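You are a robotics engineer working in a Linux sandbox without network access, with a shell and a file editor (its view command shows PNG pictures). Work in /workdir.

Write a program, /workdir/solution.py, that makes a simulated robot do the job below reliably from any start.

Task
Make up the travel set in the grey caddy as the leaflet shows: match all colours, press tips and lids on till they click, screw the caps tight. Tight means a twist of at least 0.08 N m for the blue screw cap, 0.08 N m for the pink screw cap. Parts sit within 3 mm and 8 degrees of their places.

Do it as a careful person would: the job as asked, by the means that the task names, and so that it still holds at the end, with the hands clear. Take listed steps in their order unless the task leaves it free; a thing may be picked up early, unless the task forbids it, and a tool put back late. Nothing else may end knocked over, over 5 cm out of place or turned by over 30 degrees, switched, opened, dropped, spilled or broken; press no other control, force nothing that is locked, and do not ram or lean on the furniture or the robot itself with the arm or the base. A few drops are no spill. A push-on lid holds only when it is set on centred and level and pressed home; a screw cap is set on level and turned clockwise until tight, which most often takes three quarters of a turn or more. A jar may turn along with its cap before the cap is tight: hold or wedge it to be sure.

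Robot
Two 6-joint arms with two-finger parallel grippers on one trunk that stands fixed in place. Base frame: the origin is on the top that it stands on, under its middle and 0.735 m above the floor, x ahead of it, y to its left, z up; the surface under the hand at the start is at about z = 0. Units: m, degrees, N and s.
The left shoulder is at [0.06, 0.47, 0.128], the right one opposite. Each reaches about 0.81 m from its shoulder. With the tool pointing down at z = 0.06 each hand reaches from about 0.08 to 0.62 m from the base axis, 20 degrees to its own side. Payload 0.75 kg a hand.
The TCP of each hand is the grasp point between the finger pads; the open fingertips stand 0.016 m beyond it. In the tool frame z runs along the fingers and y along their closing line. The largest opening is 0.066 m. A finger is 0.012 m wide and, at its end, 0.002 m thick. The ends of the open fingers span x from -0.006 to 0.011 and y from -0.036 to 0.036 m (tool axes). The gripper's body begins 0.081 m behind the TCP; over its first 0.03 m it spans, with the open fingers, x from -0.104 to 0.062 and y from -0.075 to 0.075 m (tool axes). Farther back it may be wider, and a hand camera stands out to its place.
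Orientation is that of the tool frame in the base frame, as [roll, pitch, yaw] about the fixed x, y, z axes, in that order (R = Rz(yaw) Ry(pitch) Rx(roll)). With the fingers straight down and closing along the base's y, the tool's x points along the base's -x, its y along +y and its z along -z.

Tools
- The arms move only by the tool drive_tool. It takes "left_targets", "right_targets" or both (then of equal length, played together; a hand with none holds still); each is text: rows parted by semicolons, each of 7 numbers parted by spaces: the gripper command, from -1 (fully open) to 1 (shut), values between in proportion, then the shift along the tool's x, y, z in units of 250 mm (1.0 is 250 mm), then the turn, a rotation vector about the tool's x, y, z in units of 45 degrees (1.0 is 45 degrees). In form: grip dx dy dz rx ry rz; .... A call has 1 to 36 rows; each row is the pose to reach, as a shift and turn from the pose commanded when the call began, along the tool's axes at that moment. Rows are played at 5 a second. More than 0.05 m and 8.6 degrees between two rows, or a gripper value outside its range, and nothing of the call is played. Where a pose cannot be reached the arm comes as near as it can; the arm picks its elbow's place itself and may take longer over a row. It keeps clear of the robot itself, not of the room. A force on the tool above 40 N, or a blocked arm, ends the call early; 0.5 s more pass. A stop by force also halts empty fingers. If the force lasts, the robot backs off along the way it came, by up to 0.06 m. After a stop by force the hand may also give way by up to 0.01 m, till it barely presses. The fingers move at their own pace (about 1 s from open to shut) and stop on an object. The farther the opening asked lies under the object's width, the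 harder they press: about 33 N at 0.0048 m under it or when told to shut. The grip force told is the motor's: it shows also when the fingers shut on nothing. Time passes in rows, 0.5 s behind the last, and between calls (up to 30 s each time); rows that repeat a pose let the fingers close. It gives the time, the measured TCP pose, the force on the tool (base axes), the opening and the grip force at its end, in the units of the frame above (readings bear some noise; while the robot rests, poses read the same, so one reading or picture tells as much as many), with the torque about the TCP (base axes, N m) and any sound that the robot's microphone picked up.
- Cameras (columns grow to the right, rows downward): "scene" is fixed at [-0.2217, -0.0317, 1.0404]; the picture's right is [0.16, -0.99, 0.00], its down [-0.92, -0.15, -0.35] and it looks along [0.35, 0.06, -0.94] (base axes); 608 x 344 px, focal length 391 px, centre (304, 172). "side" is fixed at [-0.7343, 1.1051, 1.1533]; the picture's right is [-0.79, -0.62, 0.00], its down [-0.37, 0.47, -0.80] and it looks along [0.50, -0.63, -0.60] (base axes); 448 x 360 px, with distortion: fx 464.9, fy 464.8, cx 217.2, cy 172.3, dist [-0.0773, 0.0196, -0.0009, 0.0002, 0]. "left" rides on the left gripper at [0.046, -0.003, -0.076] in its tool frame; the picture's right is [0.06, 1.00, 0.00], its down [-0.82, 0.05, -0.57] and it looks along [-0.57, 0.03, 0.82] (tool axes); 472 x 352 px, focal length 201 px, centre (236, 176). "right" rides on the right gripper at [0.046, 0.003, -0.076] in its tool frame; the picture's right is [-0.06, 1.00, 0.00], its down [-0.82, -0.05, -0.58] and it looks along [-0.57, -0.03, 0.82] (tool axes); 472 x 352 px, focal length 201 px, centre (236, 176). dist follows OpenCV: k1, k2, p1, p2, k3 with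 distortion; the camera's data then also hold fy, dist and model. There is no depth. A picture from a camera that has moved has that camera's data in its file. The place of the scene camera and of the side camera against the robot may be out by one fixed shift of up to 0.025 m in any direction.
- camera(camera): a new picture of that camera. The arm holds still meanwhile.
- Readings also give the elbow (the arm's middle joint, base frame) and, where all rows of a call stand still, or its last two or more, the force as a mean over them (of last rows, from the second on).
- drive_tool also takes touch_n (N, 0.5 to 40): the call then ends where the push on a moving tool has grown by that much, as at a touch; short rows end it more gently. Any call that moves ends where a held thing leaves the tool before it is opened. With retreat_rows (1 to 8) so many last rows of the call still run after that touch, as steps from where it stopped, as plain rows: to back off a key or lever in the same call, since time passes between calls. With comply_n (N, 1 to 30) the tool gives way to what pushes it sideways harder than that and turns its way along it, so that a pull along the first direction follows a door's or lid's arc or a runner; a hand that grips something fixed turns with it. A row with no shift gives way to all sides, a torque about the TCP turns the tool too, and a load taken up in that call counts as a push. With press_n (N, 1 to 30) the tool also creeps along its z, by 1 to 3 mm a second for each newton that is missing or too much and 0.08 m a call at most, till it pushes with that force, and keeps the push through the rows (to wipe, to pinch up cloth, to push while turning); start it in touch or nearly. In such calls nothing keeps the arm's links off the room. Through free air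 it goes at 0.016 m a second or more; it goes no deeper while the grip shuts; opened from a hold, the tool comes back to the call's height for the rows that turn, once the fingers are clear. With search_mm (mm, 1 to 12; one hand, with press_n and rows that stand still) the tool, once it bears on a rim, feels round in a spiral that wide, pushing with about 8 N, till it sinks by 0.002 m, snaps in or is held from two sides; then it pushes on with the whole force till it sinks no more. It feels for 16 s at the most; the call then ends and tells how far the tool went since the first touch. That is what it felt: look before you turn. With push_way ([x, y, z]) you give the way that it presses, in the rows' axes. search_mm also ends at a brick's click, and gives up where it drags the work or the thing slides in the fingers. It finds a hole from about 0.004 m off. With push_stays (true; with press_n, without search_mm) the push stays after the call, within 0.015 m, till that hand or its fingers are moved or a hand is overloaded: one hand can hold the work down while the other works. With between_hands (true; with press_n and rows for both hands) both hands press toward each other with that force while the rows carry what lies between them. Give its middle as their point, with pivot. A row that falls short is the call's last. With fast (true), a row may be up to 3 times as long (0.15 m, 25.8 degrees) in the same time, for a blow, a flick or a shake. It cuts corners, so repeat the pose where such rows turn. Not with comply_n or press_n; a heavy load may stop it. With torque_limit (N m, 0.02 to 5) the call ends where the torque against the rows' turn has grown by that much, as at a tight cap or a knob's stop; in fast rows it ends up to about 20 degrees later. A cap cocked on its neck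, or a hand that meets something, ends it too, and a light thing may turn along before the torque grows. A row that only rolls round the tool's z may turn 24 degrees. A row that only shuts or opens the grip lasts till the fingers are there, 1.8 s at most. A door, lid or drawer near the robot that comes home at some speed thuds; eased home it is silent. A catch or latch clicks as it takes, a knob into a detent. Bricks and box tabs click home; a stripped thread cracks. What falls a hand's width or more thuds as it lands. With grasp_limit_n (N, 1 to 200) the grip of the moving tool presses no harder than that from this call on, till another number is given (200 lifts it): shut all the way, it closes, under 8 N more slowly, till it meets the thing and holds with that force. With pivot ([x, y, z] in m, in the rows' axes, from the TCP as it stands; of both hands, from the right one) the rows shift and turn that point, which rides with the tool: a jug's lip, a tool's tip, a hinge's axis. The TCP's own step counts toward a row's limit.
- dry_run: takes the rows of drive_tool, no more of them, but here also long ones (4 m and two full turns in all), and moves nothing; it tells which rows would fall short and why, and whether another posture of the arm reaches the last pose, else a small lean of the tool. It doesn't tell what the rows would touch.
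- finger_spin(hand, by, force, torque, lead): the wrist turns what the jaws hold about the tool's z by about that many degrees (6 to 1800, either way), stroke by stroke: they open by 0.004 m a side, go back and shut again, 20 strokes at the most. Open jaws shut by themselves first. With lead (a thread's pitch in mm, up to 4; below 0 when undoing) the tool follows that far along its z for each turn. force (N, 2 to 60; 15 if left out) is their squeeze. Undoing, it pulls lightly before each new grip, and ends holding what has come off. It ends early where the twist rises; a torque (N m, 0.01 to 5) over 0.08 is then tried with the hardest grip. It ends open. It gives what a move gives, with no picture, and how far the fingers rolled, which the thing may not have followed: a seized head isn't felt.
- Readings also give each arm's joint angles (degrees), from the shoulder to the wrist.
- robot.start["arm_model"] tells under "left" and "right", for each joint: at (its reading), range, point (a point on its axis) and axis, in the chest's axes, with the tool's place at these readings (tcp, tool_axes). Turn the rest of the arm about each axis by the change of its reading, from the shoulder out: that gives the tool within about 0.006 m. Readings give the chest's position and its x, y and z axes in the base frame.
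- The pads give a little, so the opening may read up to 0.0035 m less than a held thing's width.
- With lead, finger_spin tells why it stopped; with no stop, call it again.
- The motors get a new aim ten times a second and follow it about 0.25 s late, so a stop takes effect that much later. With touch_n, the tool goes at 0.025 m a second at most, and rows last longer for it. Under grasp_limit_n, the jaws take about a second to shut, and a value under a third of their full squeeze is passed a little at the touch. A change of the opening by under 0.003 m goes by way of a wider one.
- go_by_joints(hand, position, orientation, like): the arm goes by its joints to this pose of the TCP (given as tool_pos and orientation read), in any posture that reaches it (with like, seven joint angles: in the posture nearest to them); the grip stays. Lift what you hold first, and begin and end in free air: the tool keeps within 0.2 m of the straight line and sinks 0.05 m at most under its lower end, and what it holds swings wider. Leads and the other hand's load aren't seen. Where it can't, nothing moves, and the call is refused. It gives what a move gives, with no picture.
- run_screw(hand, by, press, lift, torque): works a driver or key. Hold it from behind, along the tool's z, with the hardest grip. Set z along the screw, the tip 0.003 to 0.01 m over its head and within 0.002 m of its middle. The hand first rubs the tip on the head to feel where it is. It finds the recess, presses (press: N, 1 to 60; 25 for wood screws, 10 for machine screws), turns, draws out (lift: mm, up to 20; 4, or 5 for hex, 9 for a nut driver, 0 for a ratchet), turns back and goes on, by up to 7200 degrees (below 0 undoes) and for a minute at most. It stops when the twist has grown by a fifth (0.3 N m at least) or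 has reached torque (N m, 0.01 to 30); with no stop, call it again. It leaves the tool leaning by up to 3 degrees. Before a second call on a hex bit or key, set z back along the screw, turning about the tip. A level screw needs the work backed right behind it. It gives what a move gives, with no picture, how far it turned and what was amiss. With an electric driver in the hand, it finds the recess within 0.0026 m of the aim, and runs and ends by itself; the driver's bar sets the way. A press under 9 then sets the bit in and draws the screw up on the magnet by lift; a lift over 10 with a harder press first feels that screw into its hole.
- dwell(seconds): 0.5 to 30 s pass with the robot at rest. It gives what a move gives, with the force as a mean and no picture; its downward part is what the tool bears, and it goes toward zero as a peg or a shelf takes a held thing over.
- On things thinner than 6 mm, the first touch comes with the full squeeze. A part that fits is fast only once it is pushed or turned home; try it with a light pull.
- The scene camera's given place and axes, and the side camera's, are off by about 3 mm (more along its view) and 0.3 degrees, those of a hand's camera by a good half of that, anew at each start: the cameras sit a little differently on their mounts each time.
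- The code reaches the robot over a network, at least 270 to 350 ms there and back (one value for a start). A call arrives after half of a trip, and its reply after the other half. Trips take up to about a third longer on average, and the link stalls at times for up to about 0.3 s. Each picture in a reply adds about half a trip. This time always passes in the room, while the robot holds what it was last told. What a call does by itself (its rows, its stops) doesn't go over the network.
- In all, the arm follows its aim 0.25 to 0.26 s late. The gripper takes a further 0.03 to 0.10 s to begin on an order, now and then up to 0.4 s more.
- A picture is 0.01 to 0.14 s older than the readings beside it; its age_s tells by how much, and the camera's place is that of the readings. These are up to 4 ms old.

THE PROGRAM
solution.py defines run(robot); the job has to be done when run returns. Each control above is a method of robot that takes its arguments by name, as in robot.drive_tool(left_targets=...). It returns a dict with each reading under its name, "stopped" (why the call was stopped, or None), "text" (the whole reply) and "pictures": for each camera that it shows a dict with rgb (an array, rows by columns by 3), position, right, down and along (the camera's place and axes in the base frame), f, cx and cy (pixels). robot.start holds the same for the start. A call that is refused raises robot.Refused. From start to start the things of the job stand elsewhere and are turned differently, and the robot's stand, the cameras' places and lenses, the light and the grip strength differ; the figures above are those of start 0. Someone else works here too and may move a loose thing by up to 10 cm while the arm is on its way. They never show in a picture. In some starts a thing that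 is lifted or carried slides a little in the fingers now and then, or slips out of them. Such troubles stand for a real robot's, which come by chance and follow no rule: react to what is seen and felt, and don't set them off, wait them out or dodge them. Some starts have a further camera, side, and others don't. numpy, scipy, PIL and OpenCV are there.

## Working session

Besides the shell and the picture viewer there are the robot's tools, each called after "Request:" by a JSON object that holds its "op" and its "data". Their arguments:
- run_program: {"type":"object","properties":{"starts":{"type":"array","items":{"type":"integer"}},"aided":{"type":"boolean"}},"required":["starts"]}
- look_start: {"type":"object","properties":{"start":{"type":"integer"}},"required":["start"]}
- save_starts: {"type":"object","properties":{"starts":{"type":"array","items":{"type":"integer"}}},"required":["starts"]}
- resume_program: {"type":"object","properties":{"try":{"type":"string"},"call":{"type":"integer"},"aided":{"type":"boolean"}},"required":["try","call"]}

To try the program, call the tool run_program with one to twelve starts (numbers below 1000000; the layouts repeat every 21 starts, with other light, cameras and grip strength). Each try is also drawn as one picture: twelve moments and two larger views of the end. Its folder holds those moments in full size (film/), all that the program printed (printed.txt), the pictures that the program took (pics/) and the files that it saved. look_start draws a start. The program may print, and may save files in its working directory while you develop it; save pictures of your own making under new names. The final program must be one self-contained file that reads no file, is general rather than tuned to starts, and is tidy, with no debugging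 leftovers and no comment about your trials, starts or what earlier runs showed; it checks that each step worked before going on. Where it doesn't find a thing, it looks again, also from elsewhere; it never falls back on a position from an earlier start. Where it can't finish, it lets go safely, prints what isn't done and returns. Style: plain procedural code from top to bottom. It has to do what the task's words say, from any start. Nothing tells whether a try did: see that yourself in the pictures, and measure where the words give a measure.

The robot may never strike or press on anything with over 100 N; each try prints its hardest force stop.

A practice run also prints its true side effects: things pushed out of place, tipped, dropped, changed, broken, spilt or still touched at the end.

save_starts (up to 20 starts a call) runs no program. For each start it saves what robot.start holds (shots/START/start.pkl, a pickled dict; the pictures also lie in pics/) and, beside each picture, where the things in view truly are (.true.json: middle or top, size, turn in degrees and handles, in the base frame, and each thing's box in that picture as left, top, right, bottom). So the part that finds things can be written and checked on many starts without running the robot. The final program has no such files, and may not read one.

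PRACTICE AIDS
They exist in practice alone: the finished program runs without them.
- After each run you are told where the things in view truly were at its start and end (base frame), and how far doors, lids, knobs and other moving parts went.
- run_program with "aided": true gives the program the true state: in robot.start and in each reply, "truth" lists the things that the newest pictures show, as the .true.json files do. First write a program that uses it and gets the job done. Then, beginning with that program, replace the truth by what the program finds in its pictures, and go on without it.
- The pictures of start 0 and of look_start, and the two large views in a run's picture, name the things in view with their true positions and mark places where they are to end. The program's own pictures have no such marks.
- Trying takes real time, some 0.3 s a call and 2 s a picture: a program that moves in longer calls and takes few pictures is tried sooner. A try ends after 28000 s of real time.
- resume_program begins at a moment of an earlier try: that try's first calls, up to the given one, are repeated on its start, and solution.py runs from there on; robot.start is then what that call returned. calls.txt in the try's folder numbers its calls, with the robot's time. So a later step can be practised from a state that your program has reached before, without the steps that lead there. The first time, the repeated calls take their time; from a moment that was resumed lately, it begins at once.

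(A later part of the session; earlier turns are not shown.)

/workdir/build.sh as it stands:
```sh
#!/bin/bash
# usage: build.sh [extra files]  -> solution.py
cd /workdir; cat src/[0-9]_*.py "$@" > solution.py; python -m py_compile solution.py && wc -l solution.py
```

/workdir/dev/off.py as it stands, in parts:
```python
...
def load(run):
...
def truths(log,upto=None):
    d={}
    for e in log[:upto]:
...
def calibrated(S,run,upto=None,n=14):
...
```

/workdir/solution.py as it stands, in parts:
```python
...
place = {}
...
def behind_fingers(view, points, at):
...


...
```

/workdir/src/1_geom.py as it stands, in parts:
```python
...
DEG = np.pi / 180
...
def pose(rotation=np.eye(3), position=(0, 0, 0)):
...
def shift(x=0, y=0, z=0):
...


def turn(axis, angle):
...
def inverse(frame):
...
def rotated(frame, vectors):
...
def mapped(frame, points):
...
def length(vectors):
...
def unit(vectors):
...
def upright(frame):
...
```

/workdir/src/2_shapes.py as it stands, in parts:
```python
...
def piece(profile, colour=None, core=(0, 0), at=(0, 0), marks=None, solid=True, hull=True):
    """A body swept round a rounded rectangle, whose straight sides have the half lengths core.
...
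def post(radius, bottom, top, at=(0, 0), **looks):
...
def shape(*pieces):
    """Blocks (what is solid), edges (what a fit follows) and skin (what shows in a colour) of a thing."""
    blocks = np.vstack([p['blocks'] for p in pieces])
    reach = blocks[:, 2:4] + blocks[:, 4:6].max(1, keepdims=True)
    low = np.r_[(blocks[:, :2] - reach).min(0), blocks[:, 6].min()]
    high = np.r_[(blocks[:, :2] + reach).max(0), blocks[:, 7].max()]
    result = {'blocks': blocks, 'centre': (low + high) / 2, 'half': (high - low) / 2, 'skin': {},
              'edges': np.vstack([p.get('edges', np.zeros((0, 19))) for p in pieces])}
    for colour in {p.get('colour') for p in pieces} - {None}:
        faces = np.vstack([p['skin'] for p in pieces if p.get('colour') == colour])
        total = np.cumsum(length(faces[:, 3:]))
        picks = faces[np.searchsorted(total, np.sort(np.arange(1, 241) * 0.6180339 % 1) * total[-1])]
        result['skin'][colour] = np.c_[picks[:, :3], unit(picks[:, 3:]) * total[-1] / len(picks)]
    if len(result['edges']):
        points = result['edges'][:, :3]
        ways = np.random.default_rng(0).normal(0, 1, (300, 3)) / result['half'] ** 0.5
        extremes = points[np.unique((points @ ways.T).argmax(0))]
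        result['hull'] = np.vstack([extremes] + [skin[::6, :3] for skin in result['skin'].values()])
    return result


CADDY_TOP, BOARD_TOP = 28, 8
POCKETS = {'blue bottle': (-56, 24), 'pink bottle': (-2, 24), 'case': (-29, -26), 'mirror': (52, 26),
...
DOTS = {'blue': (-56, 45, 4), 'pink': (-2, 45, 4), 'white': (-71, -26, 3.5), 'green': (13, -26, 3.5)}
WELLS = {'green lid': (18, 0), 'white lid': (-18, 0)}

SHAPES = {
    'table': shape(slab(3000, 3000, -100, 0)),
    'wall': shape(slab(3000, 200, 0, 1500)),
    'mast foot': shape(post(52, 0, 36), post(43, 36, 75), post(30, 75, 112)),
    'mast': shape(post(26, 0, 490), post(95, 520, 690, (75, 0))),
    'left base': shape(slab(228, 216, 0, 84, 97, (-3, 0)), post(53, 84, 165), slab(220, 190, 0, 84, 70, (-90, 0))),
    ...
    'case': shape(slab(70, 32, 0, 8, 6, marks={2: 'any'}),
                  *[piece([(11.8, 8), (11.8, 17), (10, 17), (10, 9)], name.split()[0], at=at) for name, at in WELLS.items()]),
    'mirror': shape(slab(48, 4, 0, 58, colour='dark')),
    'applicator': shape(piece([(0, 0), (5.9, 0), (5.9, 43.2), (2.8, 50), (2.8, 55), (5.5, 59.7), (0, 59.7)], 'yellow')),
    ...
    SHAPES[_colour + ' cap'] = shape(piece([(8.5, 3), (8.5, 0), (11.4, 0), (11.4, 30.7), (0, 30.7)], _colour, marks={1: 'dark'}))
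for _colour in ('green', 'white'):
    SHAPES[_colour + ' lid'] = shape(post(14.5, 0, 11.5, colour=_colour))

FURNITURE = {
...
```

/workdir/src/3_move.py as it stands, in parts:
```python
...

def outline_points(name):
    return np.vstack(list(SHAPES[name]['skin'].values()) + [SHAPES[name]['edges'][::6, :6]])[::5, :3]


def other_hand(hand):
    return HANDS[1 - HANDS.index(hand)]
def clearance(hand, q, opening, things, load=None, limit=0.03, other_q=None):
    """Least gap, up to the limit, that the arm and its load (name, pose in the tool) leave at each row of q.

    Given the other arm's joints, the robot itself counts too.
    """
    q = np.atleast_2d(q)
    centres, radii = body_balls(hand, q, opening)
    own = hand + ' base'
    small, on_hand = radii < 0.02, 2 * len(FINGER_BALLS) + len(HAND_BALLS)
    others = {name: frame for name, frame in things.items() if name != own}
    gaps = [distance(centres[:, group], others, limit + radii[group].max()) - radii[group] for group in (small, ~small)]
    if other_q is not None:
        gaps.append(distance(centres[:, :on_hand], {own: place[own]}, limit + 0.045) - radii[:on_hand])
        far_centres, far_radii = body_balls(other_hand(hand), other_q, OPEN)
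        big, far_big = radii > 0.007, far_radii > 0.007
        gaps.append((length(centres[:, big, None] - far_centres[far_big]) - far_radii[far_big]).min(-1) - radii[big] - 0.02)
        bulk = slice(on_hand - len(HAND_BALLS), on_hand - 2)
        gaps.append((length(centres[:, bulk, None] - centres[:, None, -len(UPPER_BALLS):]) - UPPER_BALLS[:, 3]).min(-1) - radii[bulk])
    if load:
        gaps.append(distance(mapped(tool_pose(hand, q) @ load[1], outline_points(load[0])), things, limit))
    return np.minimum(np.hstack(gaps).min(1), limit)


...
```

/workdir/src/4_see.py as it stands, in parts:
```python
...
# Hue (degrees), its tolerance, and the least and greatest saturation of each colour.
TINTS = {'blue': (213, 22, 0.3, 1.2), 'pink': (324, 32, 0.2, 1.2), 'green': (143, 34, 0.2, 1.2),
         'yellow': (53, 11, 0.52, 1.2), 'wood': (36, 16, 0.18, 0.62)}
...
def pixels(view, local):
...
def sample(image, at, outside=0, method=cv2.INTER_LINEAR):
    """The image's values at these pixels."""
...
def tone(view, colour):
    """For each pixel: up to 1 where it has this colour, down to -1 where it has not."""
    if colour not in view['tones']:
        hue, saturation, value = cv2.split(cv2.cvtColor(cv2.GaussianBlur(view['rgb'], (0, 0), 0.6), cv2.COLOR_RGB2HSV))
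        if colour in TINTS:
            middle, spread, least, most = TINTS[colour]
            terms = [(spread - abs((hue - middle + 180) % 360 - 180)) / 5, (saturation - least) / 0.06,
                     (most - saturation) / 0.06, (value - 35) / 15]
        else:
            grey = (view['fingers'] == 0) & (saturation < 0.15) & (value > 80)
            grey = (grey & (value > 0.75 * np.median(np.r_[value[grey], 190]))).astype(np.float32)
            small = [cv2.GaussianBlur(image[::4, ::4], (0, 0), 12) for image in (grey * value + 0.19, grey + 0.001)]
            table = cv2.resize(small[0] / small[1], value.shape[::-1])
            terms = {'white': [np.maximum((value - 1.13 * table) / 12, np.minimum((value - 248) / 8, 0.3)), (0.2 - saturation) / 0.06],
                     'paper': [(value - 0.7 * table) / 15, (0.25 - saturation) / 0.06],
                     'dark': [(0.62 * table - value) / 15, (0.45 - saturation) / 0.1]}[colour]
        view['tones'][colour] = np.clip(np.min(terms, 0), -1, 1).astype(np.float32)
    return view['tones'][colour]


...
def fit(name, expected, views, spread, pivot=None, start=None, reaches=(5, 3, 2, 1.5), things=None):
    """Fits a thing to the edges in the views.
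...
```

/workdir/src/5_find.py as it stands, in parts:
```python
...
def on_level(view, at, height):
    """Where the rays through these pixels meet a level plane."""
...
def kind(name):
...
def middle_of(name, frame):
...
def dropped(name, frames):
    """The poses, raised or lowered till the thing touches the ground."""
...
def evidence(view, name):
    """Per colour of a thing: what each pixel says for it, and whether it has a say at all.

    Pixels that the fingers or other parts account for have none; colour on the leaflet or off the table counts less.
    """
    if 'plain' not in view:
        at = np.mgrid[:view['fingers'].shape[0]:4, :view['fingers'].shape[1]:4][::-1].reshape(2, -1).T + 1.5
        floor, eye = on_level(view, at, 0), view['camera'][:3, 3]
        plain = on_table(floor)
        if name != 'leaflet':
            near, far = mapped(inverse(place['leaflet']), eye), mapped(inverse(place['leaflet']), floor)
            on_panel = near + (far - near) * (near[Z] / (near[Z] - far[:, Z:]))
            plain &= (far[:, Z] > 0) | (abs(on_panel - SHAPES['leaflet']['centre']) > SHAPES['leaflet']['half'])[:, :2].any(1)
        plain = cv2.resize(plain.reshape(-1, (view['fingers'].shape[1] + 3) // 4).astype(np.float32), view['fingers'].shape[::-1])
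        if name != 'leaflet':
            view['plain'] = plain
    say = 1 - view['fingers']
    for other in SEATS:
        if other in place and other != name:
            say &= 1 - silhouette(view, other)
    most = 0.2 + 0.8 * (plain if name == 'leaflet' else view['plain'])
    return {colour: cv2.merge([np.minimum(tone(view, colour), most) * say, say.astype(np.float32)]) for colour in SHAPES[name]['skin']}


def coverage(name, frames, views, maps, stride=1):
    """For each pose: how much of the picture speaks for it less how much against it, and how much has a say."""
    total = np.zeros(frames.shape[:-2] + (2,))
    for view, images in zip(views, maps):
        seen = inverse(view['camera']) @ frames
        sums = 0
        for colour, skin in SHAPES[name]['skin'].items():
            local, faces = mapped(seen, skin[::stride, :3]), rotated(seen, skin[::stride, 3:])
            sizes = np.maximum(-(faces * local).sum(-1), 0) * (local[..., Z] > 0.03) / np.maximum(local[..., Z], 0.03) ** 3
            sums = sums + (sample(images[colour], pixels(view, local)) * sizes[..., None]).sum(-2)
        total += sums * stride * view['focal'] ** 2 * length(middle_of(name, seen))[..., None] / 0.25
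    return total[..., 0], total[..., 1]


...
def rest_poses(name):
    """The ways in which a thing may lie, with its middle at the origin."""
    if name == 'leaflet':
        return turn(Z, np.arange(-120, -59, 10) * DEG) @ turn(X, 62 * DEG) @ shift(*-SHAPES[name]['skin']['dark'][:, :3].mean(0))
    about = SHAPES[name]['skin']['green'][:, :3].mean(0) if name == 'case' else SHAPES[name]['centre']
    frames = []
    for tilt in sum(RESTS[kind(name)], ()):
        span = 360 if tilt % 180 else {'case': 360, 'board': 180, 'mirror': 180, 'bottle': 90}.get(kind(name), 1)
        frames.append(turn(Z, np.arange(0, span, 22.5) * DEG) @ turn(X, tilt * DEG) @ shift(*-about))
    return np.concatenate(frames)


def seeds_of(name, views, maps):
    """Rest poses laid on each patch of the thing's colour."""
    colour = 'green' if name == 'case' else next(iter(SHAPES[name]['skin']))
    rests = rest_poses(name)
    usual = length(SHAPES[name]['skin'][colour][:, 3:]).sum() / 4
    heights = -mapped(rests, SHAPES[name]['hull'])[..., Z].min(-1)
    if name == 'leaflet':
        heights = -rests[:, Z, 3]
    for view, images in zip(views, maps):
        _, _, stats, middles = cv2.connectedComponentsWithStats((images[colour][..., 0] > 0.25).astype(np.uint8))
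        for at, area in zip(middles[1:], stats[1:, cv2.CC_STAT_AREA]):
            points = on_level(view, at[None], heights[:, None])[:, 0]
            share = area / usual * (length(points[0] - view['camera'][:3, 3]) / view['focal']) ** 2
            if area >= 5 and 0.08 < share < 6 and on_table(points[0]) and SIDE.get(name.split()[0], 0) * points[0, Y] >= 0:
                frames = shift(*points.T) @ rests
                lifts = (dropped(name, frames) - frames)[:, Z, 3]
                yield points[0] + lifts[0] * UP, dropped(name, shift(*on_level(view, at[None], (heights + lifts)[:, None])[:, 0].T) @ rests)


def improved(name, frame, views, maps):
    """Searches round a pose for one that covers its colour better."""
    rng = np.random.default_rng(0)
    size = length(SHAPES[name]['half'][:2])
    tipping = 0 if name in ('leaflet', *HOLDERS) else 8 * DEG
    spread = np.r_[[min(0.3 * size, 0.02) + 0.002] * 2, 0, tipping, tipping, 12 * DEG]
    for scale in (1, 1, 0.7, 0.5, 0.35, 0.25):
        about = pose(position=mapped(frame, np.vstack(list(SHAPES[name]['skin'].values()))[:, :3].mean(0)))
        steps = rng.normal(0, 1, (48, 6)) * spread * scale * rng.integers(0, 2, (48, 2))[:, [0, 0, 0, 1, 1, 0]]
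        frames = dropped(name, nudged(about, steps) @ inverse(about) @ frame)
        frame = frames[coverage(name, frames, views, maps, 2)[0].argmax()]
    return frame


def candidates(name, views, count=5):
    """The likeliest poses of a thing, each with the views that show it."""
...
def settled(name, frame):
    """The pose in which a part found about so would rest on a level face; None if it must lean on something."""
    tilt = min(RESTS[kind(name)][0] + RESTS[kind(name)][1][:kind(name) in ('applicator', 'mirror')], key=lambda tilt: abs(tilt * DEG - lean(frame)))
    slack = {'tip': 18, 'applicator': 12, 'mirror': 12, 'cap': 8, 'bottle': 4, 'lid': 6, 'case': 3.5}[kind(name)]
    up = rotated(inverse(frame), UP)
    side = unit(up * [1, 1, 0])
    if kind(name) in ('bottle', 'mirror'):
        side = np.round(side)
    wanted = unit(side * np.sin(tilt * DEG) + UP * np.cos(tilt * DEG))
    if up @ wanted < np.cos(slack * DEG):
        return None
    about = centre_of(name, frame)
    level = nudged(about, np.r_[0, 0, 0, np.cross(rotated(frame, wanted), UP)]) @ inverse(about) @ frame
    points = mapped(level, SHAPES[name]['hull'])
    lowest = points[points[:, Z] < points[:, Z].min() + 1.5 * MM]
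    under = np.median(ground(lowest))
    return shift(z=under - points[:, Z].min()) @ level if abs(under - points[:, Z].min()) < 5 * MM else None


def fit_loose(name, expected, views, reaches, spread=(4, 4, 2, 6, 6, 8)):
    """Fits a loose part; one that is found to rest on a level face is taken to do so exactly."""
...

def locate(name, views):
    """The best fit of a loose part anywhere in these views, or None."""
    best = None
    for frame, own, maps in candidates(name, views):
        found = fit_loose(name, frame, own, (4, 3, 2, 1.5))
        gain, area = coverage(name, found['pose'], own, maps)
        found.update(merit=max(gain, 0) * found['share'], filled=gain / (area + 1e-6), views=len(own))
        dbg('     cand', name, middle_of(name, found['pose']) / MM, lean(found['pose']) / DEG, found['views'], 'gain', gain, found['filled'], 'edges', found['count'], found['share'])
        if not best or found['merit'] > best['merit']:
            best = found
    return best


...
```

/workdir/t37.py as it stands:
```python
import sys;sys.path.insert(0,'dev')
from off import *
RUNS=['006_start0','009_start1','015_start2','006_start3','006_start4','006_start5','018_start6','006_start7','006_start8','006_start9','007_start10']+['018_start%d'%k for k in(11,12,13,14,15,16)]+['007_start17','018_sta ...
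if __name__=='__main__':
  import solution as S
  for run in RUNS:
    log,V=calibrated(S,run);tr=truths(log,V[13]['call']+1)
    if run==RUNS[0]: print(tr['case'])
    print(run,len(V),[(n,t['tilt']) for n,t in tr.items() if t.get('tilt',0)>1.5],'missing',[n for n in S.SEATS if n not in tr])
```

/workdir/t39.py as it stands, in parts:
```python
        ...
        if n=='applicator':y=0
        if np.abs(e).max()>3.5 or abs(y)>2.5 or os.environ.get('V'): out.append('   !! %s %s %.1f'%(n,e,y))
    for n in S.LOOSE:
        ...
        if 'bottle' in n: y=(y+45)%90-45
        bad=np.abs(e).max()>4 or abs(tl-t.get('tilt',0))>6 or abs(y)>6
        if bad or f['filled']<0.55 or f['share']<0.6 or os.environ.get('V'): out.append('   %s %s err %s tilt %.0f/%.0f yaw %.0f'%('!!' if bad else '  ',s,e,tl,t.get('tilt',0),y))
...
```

View /workdir/v/a.png

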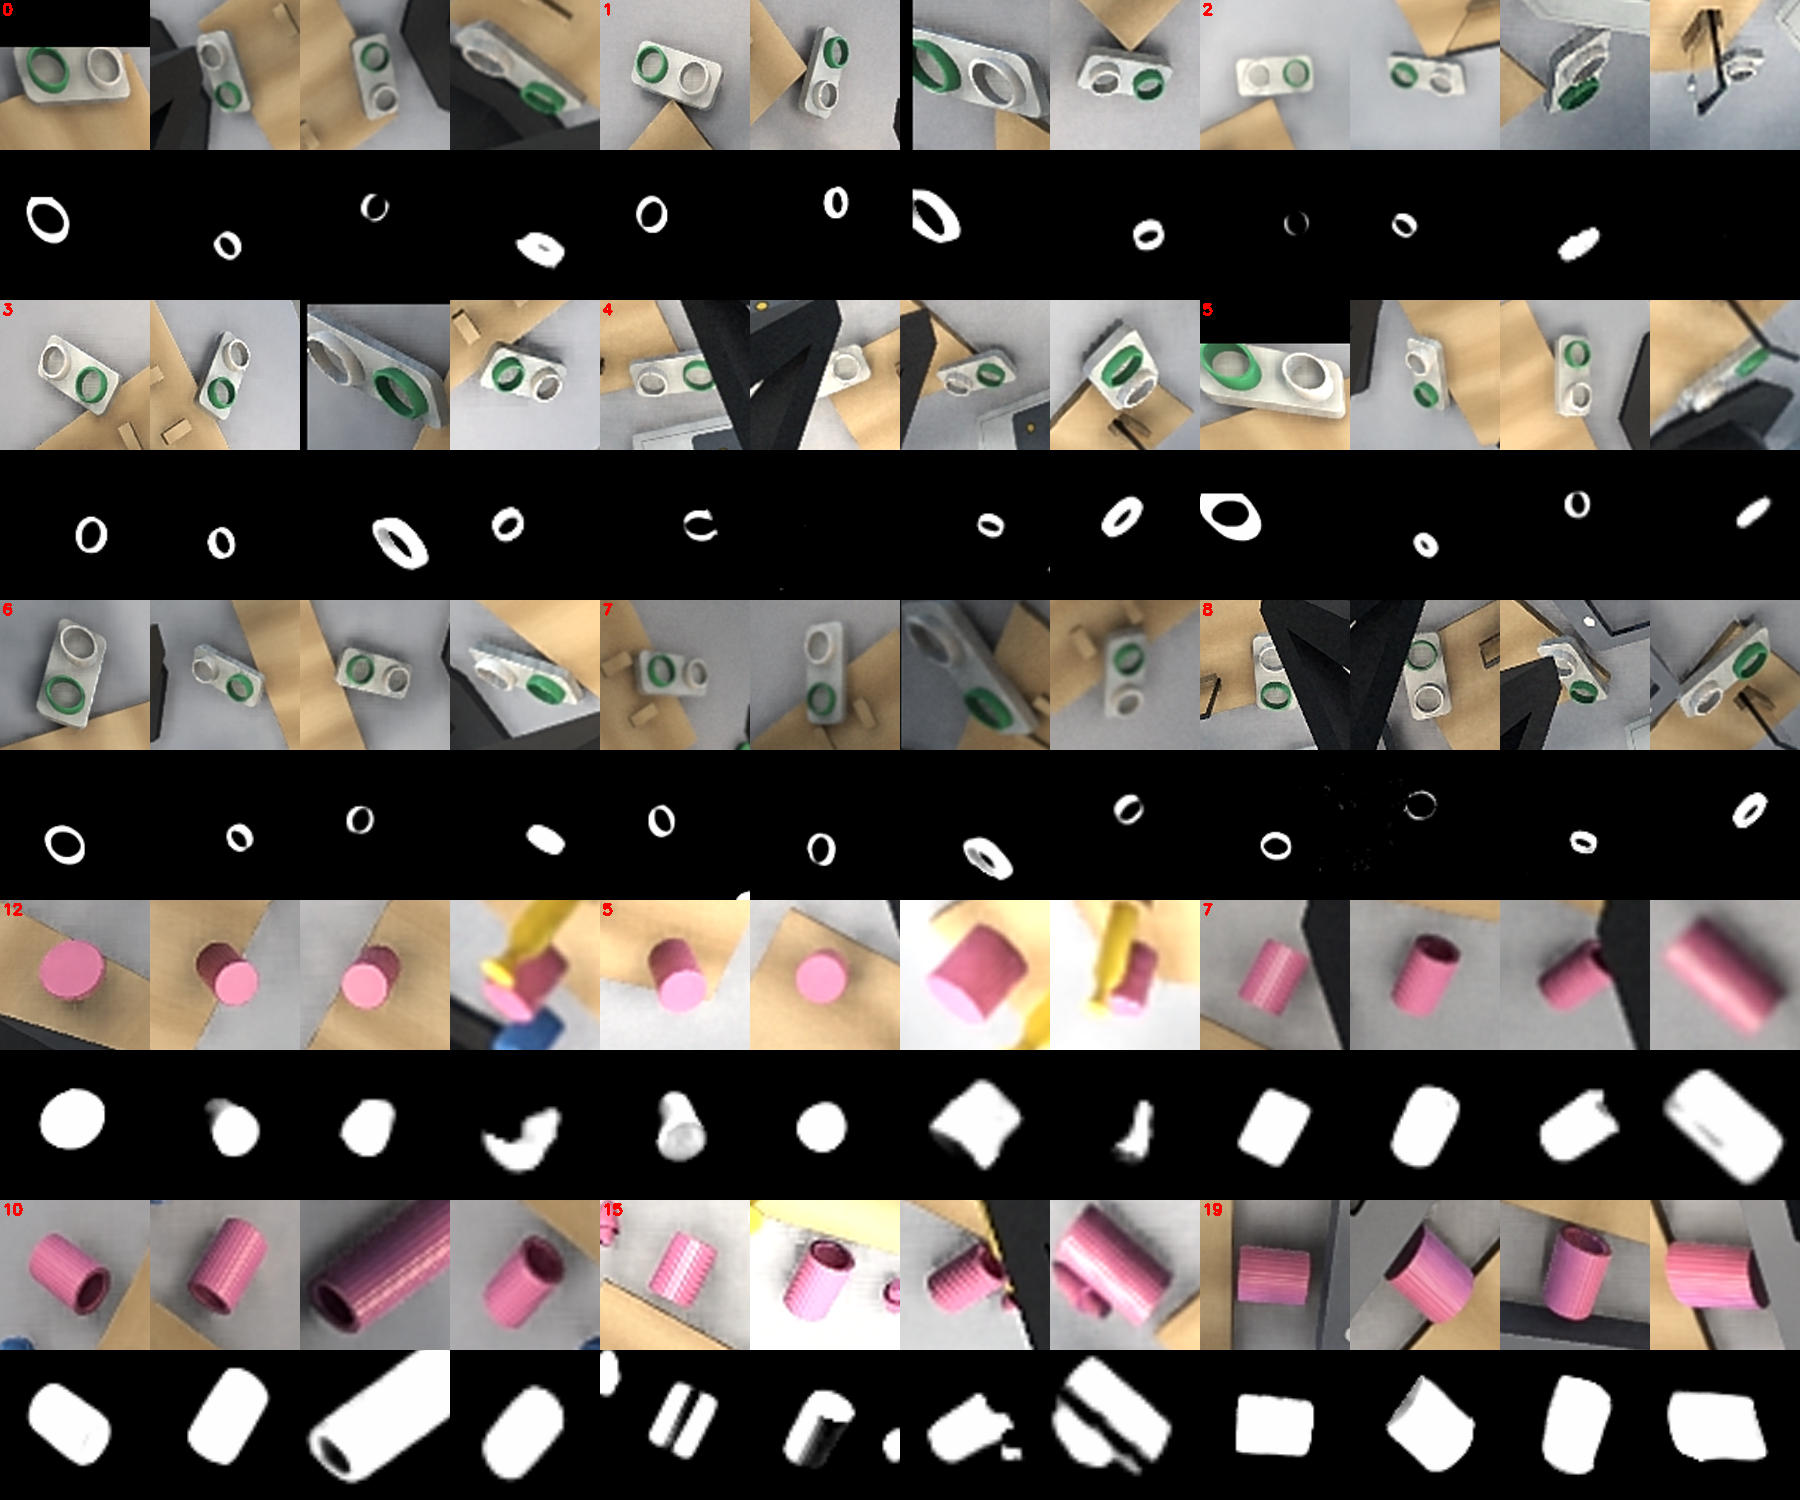

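```bash
cd /workdir && python - <<'E'
s=open('src/2_shapes.py').read()
s=s.replace("for colour in {p.get('colour') for p in pieces} - {None}:","for colour in {p.get('colour') for p in pieces} - {None, 'any'}:")
s=s.replace("""                  *[piece([(11.8, 8), (11.8, 17), (10, 17), (10, 9)], name.split()[0], at=at) for name, at in WELLS.items()]),
""","""                  piece(RING, 'green', at=WELLS['green lid']), piece(RING, 'any', at=WELLS['white lid'], marks={1: 'white', 2: 'white'})),
    'green lid': shape(post(14.5, 0, 11.5, colour='green')),
    'white lid': shape(post(14.5, 0, 11.5, colour='any', marks={2: 'white'}), piece([(14.5, 11.5), (0, 11.5)], 'white', hull=False)),
""")
s=s.replace("""for _colour in ('green', 'white'):
    SHAPES[_colour + ' lid'] = shape(post(14.5, 0, 11.5, colour=_colour))
""","")
s=s.replace("WELLS = {'green lid': (18, 0), 'white lid': (-18, 0)}\n","WELLS = {'green lid': (18, 0), 'white lid': (-18, 0)}\nRING = [(11.8, 8), (11.8, 17), (10, 17), (10, 9)]\n")
open('src/2_shapes.py','w').write(s)
s=open('src/5_find.py').read()
s=s.replace("""    about = SHAPES[name]['skin']['green'][:, :3].mean(0) if name == 'case' else SHAPES[name]['centre']
""","""    about = SHAPES[name]['skin'][:, :3].mean(0)
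""")
s=s.replace("{'case': 360, 'board': 180,","{'board': 180,")
s=s.replace("SHAPES[name]['skin']['dark'][:, :3]","SHAPES[name]['skin'][:, :3]")
s=s.replace("""    colour = 'green' if name == 'case' else next(iter(SHAPES[name]['skin']))
""","")
s=s.replace("SHAPES[name]['skin'][colour][:, 3:]","SHAPES[name]['skin'][:, 3:]")
s=s.replace("for view, images in zip(views, maps):\n        _, _, stats, middles = cv2.connectedComponentsWithStats((images[colour][..., 0]","for view, image in zip(views, maps):\n        _, _, stats, middles = cv2.connectedComponentsWithStats((image[..., 0]")
s=s.replace("np.vstack(list(SHAPES[name]['skin'].values()))[:, :3].mean(0)","SHAPES[name]['skin'][:, :3].mean(0)")
s=s.replace("""    return {colour: cv2.merge([np.minimum(tone(view, colour), most) * say, say.astype(np.float32)]) for colour in SHAPES[name]['skin']}""","""    return cv2.merge([np.minimum(tone(view, SHAPES[name]['colour']), most) * say, say.astype(np.float32)])""")
s=s.replace('''"""Per colour of a thing: what each pixel says for it,''','''"""What each pixel says for a thing's colour,''')
a=s.index("    total = np.zeros(frames.shape[:-2] + (2,))");b=s.index("    return total[..., 0], total[..., 1]")
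s=s[:a]+'''    total, skin = np.zeros(frames.shape[:-2] + (2,)), SHAPES[name]['skin'][::stride]
    for view, image in zip(views, maps):
        seen = inverse(view['camera']) @ frames
        local, faces = mapped(seen, skin[:, :3]), rotated(seen, skin[:, 3:])
        sizes = np.maximum(-(faces * local).sum(-1), 0) * (local[..., Z] > 0.03) / np.maximum(local[..., Z], 0.03) ** 3
        weight = stride * view['focal'] ** 2 * length(middle_of(name, seen))[..., None] / 0.25
        total += weight * (sample(image, pixels(view, local)) * sizes[..., None]).sum(-2)
'''+s[b:]
s=s.replace('''def locate(name, views):
    """The best fit of a loose part anywhere in these views, or None."""
    best = None
    for frame, own, maps in candidates(name, views):
        found = fit_loose(name, frame, own, (4, 3, 2, 1.5))
''','''def lookalikes(name, frame, views):
    """Poses that cover the part's colour just as well, as far as their edges make them worth a try."""
    if name == 'case':
        ring = shift(*SHAPES[name]['skin'][:, :3].mean(0))
        spun = dropped(name, upright(frame @ ring) @ turn(Z, np.arange(0, 360, 20) * DEG) @ inverse(ring))
        near = sorted(views, key=lambda view: length(view['camera'][:3, 3] - frame[:3, 3]))[:5]
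        trials = [fit(name, other, near, (2, 2, 2, 6, 6, 8), pose(position=(other @ ring)[:3, 3]), reaches=(4, 3), things={}) for other in spun]
        return [trial['pose'] for trial in sorted(trials, key=lambda trial: -trial['share'])[:2]]
    if kind(name) == 'cap':
        about = shift(*SHAPES[name]['centre'])
        return [frame, frame @ about @ turn(X, np.pi) @ inverse(about)]
    return [frame]


def locate(name, views):
    """The best fit of a loose part anywhere in these views, or None."""
    best = None
    for frame, own, maps in [(other, own, maps) for frame, own, maps in candidates(name, views, 2 if name == 'case' else 5)
                             for other in lookalikes(name, frame, own)]:
        found = fit_loose(name, frame, own, (4, 3, 2, 1.5))
''')
open('src/5_find.py','w').write(s)
s=open('src/2_shapes.py').read()
a=s.index("    result = {'blocks': blocks, 'centre'");b=s.index("CADDY_TOP, BOARD_TOP")
s=s[:a]+'''    result = {'blocks': blocks, 'centre': (low + high) / 2, 'half': (high - low) / 2,
              'edges': np.vstack([p.get('edges', np.zeros((0, 19))) for p in pieces])}
    for coloured in (p for p in pieces if p.get('colour') not in (None, 'any')):
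        total = np.cumsum(length(coloured['skin'][:, 3:]))
        picks = coloured['skin'][np.searchsorted(total, np.sort(np.arange(1, 241) * 0.6180339 % 1) * total[-1])]
        points = result['edges'][:, :3]
        extremes = (points @ np.random.default_rng(0).normal(0, 1, (3, 200))).argmax(0)
        result.update(colour=coloured['colour'], skin=np.c_[picks[:, :3], unit(picks[:, 3:]) * total[-1] / len(picks)],
                      hull=np.vstack([points[np.unique(extremes)], picks[::5, :3]]))
    return result


'''+s[b:]
s=s.replace('''"""Blocks (what is solid), edges (what a fit follows) and skin (what shows in a colour) of a thing."""''','''"""Blocks (what is solid), edges (what a fit follows), skin (what shows in its colour) and hull (outermost points) of a thing."""''')
open('src/2_shapes.py','w').write(s)
s=open('src/3_move.py').read()
s=s.replace('''def outline_points(name):
    return np.vstack(list(SHAPES[name]['skin'].values()) + [SHAPES[name]['edges'][::6, :6]])[::5, :3]


''','')
s=s.replace("outline_points(load[0])","SHAPES[load[0]]['hull']")
open('src/3_move.py','w').write(s)
s=open('src/4_see.py').read()
a=s.index("            terms = {'white':");b=s.index("        view['tones'][colour] =")
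s=s[:a]+'''            around = cv2.morphologyEx(value, cv2.MORPH_OPEN, np.ones((71, 71), np.uint8))
            terms = {'white': [np.maximum((value - 1.1 * table) / 12, (value - 245) / 10), (value - around - 12) / 10, (0.2 - saturation) / 0.06],
                     'dark': [(0.62 * table - value) / 15, (0.45 - saturation) / 0.1]}[colour]
'''+s[b:]
open('src/4_see.py','w').write(s)
E
./build.sh dev/rec.py && (python t39.py 0 1 2 3 4 5 6 7 8 9 > v/o1.txt 2>&1 & python t39.py 10 11 12 13 14 15 16 17 18 19 > v/o2.txt 2>&1; wait; cat v/o1.txt v/o2.txt)
```

```text
1495 solution.py
0 006_start0 1.5s 4.6s

1 009_start1 1.5s 5.4s
   !! case none
2 015_start2 1.5s 4.7s
      pink cap views 8 filled 0.38 share 0.93 count 262 err [0.5 0.3 0.4] tilt 0/0 yaw 0
   !! case none
   !! white lid views 13 filled 0.51 share 0.14 count 69 err [208.9 150.1  -0.3] tilt 10/0 yaw 0
3 006_start3 1.5s 5.6s
      blue bottle views 5 filled 0.41 share 0.89 count 209 err [1.7 0.1 1.3] tilt 0/0 yaw 2
   !! pink tip views 6 filled 0.87 share 0.86 count 101 err [ 1.1 -1.9  3.1] tilt 26/0 yaw 0
   !! white lid views 10 filled 0.58 share 0.11 count 42 err [-279.6  302.     5.4] tilt 15/0 yaw 0
4 006_start4 1.5s 6.4s
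      pink cap views 8 filled 0.35 share 0.93 count 274 err [-0.2  0.6 -0.7] tilt 0/0 yaw 0
      case views 7 filled 0.53 share 0.68 count 374 err [ 0.4 -0.7 -1.1] tilt 2/0 yaw -1
5 006_start5 1.6s 5.6s
   !! blue bottle views 5 filled 0.22 share 0.48 count 37 err [-23.5   3.4 -18.8] tilt 87/0 yaw 0
      blue cap views 13 filled 0.43 share 0.84 count 388 err [0.3 1.1 0.5] tilt 90/91 yaw 0
      pink cap views 6 filled 0.44 share 0.92 count 110 err [-0.8  0.8 -0.9] tilt 0/0 yaw 0
   !! case views 6 filled 0.58 share 0.45 count 249 err [ 5.7  6.5 -1. ] tilt 16/13 yaw -22
6 018_start6 1.4s 4.0s
      pink cap views 7 filled 0.28 share 0.98 count 143 err [-2.   0.5  0.9] tilt 0/0 yaw 0
   !! case none
7 006_start7 1.3s 4.5s
   !! pink bottle views 5 filled 0.83 share 0.81 count 157 err [-0.7 -0.1  0.4] tilt 0/0 yaw -8
   !! case none
8 006_start8 1.4s 4.7s
   !! case none
9 006_start9 1.5s 4.9s
   !! case views 9 filled 0.16 share 0.30 count 205 err [ -6.8 -14.4 -10.5] tilt 6/9 yaw -11
10 007_start10 1.4s 4.4s
   !! leaflet [ 7.7 -1.9 -2. ] -0.8
   !! right board [ 3.7 -1.   0. ] 0.5
   !! pink tip views 5 filled 0.70 share 0.83 count 63 err [-4.4  2.4  0.5] tilt 0/0 yaw 0
   !! green lid views 6 filled 0.86 share 0.83 count 128 err [5.3 0.4 0.7] tilt 0/0 yaw 0
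   !! case none
   !! white lid views 6 filled 0.70 share 0.83 count 143 err [ 6.3 -0.9  1. ] tilt 0/0 yaw 0
11 018_start11 1.5s 4.7s
   !! leaflet [-1.2  4.5 -1.3] 0.3
   !! pink cap views 6 filled 0.83 share 0.98 count 133 err [-4.8  2.7 -0.6] tilt 0/0 yaw 0
   !! pink tip views 8 filled 0.91 share 0.91 count 140 err [-4.3  0.2  1.5] tilt 0/0 yaw 0
   !! case none
12 018_start12 1.6s 5.0s
   !! case none
13 018_start13 1.5s 5.2s
      pink tip views 8 filled 0.53 share 0.78 count 148 err [-0.2  0.4  0.3] tilt 0/0 yaw 0
   !! case none
14 018_start14 1.4s 4.6s
   !! green lid views 7 filled 0.87 share 0.84 count 80 err [0.1 0.3 1.4] tilt 7/0 yaw 0
      case views 6 filled 0.39 share 0.61 count 340 err [-1.5 -0.9 -2.4] tilt 5/0 yaw 2
15 018_start15 1.7s 4.9s
   !! pink bottle views 5 filled 0.84 share 0.94 count 181 err [ 5.7 -1.4  0. ] tilt 0/0 yaw -1
   !! blue cap views 7 filled 0.70 share 1.00 count 193 err [ 4.6 -0.1 -0.1] tilt 0/0 yaw 0
      pink cap views 6 filled 0.53 share 0.86 count 137 err [ 3.8 -1.7  0.9] tilt 90/90 yaw 0
   !! blue tip views 7 filled 0.78 share 0.88 count 128 err [4.8 0.8 1.2] tilt 0/0 yaw 0
   !! pink tip views 6 filled 0.93 share 0.83 count 87 err [ 4.8 -1.6  0.2] tilt 104/104 yaw 0
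   !! case none
16 018_start16 1.4s 5.3s
      pink cap views 9 filled 0.39 share 0.93 count 229 err [ 0.5  0.2 -0.3] tilt 0/0 yaw 0
      pink tip views 6 filled 0.50 share 0.85 count 61 err [0.7 0.4 1. ] tilt 0/0 yaw 0
17 007_start17 1.4s 5.2s
   !! leaflet [ 1.3 -1.3 -4.5] -0.5
   !! case none
   !! white lid views 10 filled 0.42 share 0.10 count 34 err [139.7 289.1  -1.8] tilt 30/23 yaw 0
18 018_start18 1.3s 4.0s
      pink cap views 8 filled 0.37 share 0.81 count 219 err [ 1.1  1.1 -0.9] tilt 0/0 yaw 0
   !! pink tip views 8 filled 0.73 share 0.63 count 90 err [ 1.7 -0.2  0.7] tilt 104/90 yaw 0
   !! case none
19 018_start19 1.4s 4.6s
      pink tip views 10 filled 0.52 share 0.82 count 259 err [0.  0.5 1.1] tilt 0/0 yaw 0
   !! case none
```

```bash
cd /workdir && python t40.py "blue bottle" blue 3 5 15 && cp v/a.png v/b.png && python t40.py "white lid" white 2 3 17 5 16 19 && cp v/a.png v/c.png && python t40.py "pink tip" pink 3 18 16 && python -c "
import cv2,numpy as np
cv2.imwrite('v/a.png',np.vstack([cv2.imread('v/%s.png'%k) for k in 'bca']))" && echo ok
```

```text
ok
```

View /workdir/v/a.png

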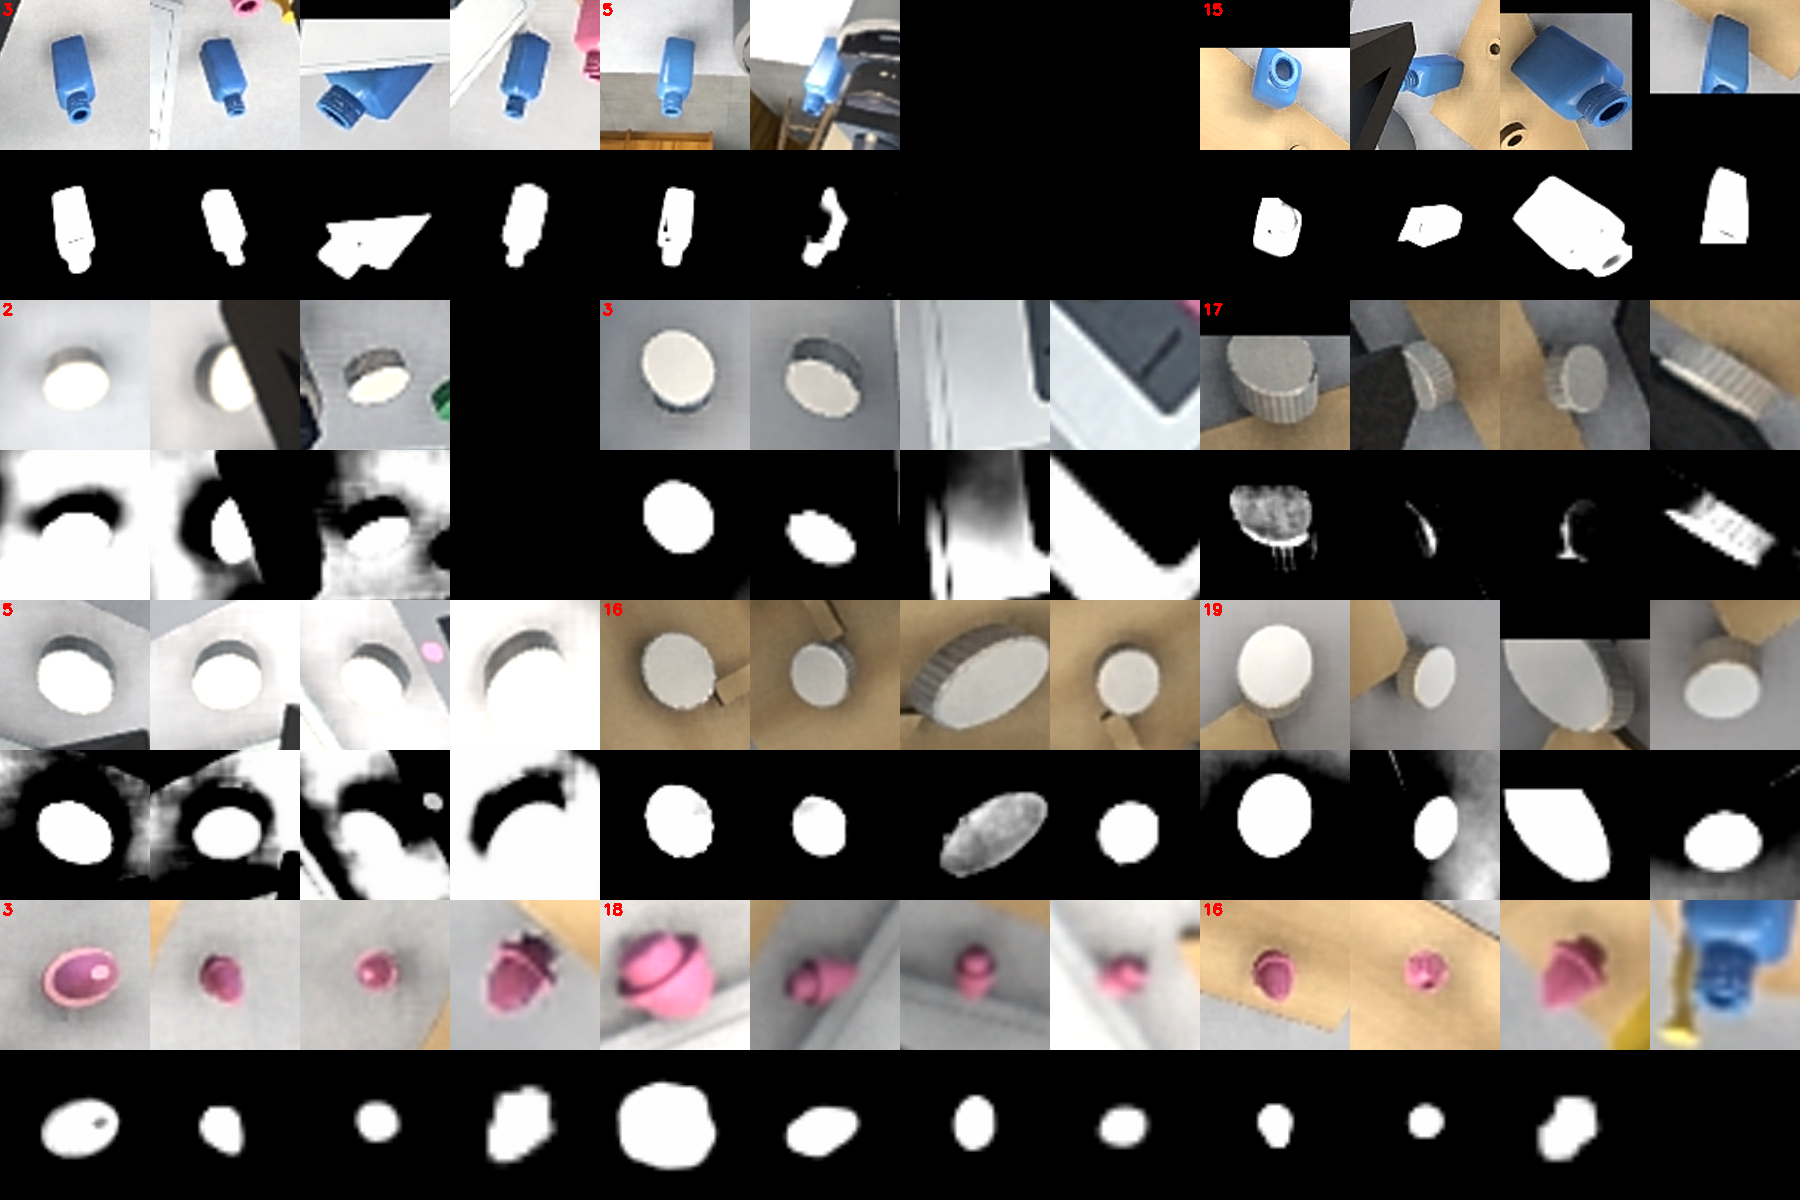

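```bash
cd /workdir && cat > t41.py <<'E'
from t37 import *
import solution as S
np.set_printoptions(precision=2)
for k,run in enumerate(RUNS):
    log,V=calibrated(S,run);V=V[:14];tr=truths(log,V[13]['call']+1);d=S.place['caddy'][:2,3]-tr['caddy']['centre'][:2]
    c=np.r_[d,0.005]+tr['white lid']['centre'];row=[];bg=[]
    for v in V:
        rgb=cv2.GaussianBlur(v['rgb'],(0,0),1.0);val=rgb.mean(2);warm=(rgb[...,0]-rgb[...,2])/(val+10);sat=(rgb.max(2)-rgb.min(2))/(rgb.max(2)+1)
        grey=(v['fingers']==0)&(sat<0.15)&(val>80);grey=(grey&(val>0.75*np.median(val[grey]))).astype(np.float32)
        f=lambda im:cv2.resize(cv2.GaussianBlur((grey*im)[::4,::4],(0,0),8)/(cv2.GaussianBlur(grey[::4,::4],(0,0),8)+1e-4),val.shape[::-1])
        tv,tw=f(val),f(warm)
        loc=S.mapped(S.inverse(v['camera']),c);u=S.pixels(v,loc)
        if loc[2]>0.03 and 5<u[0]<467 and 5<u[1]<347 and not S.behind_fingers(v,c,u) and S.length(loc)<0.33:
            x,y=u.round().astype(int);row.append('%3.0f %.2f %+.2f'%(val[y,x],val[y,x]/tv[y,x],warm[y,x]-tw[y,x]))
    print(k,' | '.join(row[:7]))
E
python t41.py
```

```text
0 244 1.46 +0.08 | 251 1.45 +0.01 | 255 1.42 +0.01
1 
2 255 1.26 -0.02 | 255 1.26 +0.02
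3 
4 218 1.17 +0.04 | 230 1.45 +0.07 | 250 1.19 +0.02 | 207 1.28 +0.03
5 255 1.30 +0.01 | 255 1.12 +0.00 | 255 1.12 +0.01 | 255 1.05 -0.01
6 225 1.38 +0.06 | 255 1.17 -0.04 | 255 1.24 -0.02 | 255 1.15 -0.03 | 255 1.30 -0.03 | 216 1.20 +0.04 | 255 1.10 -0.03
7 208 1.36 +0.06 | 202 1.41 +0.06 | 214 1.45 +0.07 | 228 1.47 +0.08 | 224 1.44 +0.06
8 249 1.35 +0.04 | 235 1.35 +0.08
9 236 1.63 +0.07 | 244 1.32 +0.04 | 242 1.51 +0.06 | 251 1.25 -0.00 | 246 1.48 +0.05 | 196 1.38 +0.05 | 248 1.34 +0.03
10 164 1.16 +0.08
11 222 1.42 +0.09 | 185 1.18 +0.04
12 234 1.29 +0.08
13 253 1.37 +0.02 | 255 1.24 -0.00 | 221 1.48 +0.10 | 254 1.39 +0.01 | 250 1.44 +0.04
14 253 1.26 +0.00 | 254 1.31 -0.00 | 243 1.38 +0.07 | 255 1.36 +0.01 | 241 1.32 +0.06 | 253 1.36 +0.02 | 250 1.43 +0.04
15 255 1.20 -0.03 | 255 1.26 +0.00 | 253 1.48 +0.05
16 172 1.23 +0.04 | 191 1.09 +0.01 | 192 1.08 -0.01
17 141 1.03 +0.07 | 152 1.12 +0.06
18 249 1.34 +0.05 | 237 1.07 -0.00 | 248 1.10 -0.01 | 248 1.37 +0.05
19 239 1.36 +0.01 | 168 1.18 +0.01 | 211 1.38 +0.01
```

```bash
cd /workdir && python - <<'E'
s=open('src/4_see.py').read()
a=s.index("            grey = (view['fingers'] == 0) & (saturation");b=s.index("        view['tones'][colour] =")
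s=s[:a]+'''            grey = (view['fingers'] == 0) & (saturation < 0.15) & (value > 80)
            grey = (grey & (value > 0.75 * np.median(np.r_[value[grey], 190]))).astype(np.float32)
            warm = np.log(value + 10) + 1.5 * (smooth[..., 0] - smooth[..., 2]) / (value + 10) * (colour == 'white')
            small = [cv2.GaussianBlur(image[::4, ::4], (0, 0), 8) for image in (grey * warm + 0.0053, grey + 0.001)]
            lighter = warm - cv2.resize(small[0] / small[1], value.shape[::-1])
            terms = {'white': [np.maximum((lighter - 0.1) / 0.15, np.minimum((value - 245) / 10, 0.1)), (0.17 - saturation) / 0.04],
                     'dark': [(-0.45 - lighter) / 0.12, (0.45 - saturation) / 0.1]}[colour]
'''+s[b:]
s=s.replace("""        hue, saturation, value = cv2.split(cv2.cvtColor(cv2.GaussianBlur(view['rgb'], (0, 0), 0.6), cv2.COLOR_RGB2HSV))
""","""        smooth = cv2.GaussianBlur(view['rgb'], (0, 0), 0.6)
        hue, saturation, value = cv2.split(cv2.cvtColor(smooth, cv2.COLOR_RGB2HSV))
""")
s=s.replace("'pink': (324, 32, 0.2, 1.2)","'pink': (329, 38, 0.17, 1.2)")
open('src/4_see.py','w').write(s)
s=open('src/5_find.py').read()
s=s.replace("""    most = 0.2 + 0.8 * (plain if name == 'leaflet' else view['plain'])
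    return cv2.merge([np.minimum(tone(view, SHAPES[name]['colour']), most) * say, say.astype(np.float32)])""",
"""    most = 0.4 + 0.6 * (plain if name == 'leaflet' else view['plain'])
    colour = cv2.dilate(tone(view, SHAPES[name]['colour']), np.ones((3, 3) if name == 'case' else (1, 1)))
    return cv2.merge([np.clip(colour, -0.3 if name == 'case' else -0.8, most) * say, say.astype(np.float32)])""")
a=s.index("    for view, image in zip(views, maps):\n        _, _, stats");b=s.index("            points = on_level(view, at[None], heights")
s=s[:a]+'''    for view, image in zip(views, maps):
        for at, area in patches(image[..., 0], 0.15) + patches(image[..., 0], 0.7) * (name == 'white lid'):
'''+s[b:]
s=s.replace('''def seeds_of(''','''def patches(image, level):
    """Middle (pixels) and area of each patch over this level, save the faint ones."""
    _, labels, stats, middles = cv2.connectedComponentsWithStats((image > level).astype(np.uint8))
    return [(middles[k], stats[k, cv2.CC_STAT_AREA]) for k in np.unique(labels[image > max(level, 0.45)])]


def seeds_of(''')
s=s.replace("merit=max(gain, 0) * found['share'],","merit=max(gain, 0) * found['share'] ** 2,")
s=s.replace("2 if name == 'case' else 5)","{'case': 2, 'white lid': 10}.get(name, 5))")
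s=s.replace("slack = {'tip': 18,","slack = {'tip': 30,").replace("'lid': 6,","'lid': 8,")
open('src/5_find.py','w').write(s)
E
./build.sh dev/rec.py && sed -i 's/np.abs(e).max()>4 or/np.abs(e).max()>6.5 or/; s/np.abs(e).max()>3.5 or/np.abs(e).max()>8 or/; s/filled.\]<0.55/filled'"'"']<0.45/' t39.py && (python t39.py 0 1 2 3 4 5 6 7 8 9 > v/o1.txt 2>&1 & python t39.py 10 11 12 13 14 15 16 17 18 19 > v/o2.txt 2>&1; wait; cat v/o1.txt v/o2.txt | grep .)
```

```text
1502 solution.py
0 006_start0 1.5s 6.4s
1 009_start1 1.5s 7.5s
   !! case views 9 filled 0.90 share 0.48 count 358 err [ 0.2 -3.2  0.1] tilt 5/16 yaw -14
2 015_start2 1.4s 6.2s
   !! case views 5 filled 0.61 share 0.56 count 175 err [-0.8 -2.3 -5.2] tilt 15/0 yaw -1
   !! white lid views 6 filled 0.75 share 0.58 count 59 err [-1.8  0.8  9.1] tilt 47/0 yaw 0
3 006_start3 1.4s 6.6s
4 006_start4 1.5s 6.9s
5 006_start5 1.3s 5.8s
      case views 6 filled 0.97 share 0.55 count 328 err [ 0.3  1.  -0.2] tilt 8/13 yaw -2
6 018_start6 1.3s 5.8s
7 006_start7 1.3s 6.0s
   !! case views 9 filled 0.55 share 0.38 count 293 err [-1.1 -1.2 -3.3] tilt 5/12 yaw 2
8 006_start8 1.5s 6.9s
   !! case views 7 filled 0.68 share 0.49 count 284 err [ 1.3  1.6 -5.5] tilt 10/0 yaw -7
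9 006_start9 1.5s 6.3s
10 007_start10 1.3s 6.2s
      case views 11 filled 0.84 share 0.49 count 677 err [ 2.1 -0.8 -3.1] tilt 4/8 yaw -3
11 018_start11 1.4s 5.9s
12 018_start12 1.4s 6.8s
   !! case views 10 filled 0.88 share 0.35 count 339 err [ 17.3 -19.1   4.4] tilt 15/17 yaw 87
13 018_start13 1.4s 6.7s
   !! case views 8 filled 0.97 share 0.66 count 472 err [-0.1  0.  -3. ] tilt 8/0 yaw -0
14 018_start14 1.3s 5.4s
   !! green lid views 8 filled 0.86 share 0.85 count 82 err [0.3 0.5 1.6] tilt 7/0 yaw 0
15 018_start15 1.4s 6.6s
   !! case views 9 filled 0.97 share 0.49 count 332 err [2.8 0.6 1.4] tilt 5/0 yaw -19
16 018_start16 1.4s 7.7s
      white lid views 8 filled 0.38 share 0.88 count 301 err [-0.6  0.2  0.7] tilt 0/0 yaw 0
17 007_start17 1.5s 6.9s
      white lid views 8 filled 0.34 share 0.63 count 127 err [ 0.  -0.2  1. ] tilt 26/23 yaw 0
18 018_start18 1.4s 6.1s
   !! blue bottle views 4 filled 0.59 share 0.67 count 58 err [-1.8  1.6  0.8] tilt 0/0 yaw -8
   !! pink tip views 8 filled 0.79 share 0.58 count 84 err [ 1.7 -0.2  0.7] tilt 104/90 yaw 0
      green lid views 9 filled 0.86 share 0.51 count 117 err [-0.1 -0.9 -0. ] tilt 0/0 yaw 0
   !! case views 10 filled 0.72 share 0.50 count 328 err [-1.   1.3 -3.1] tilt 13/0 yaw -2
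      white lid views 8 filled 0.32 share 0.83 count 261 err [-1.2 -0.6  1. ] tilt 0/0 yaw 0
19 018_start19 1.4s 6.4s
      case views 8 filled 0.95 share 0.57 count 419 err [-0.7 -0.3 -0.5] tilt 12/13 yaw 1
```

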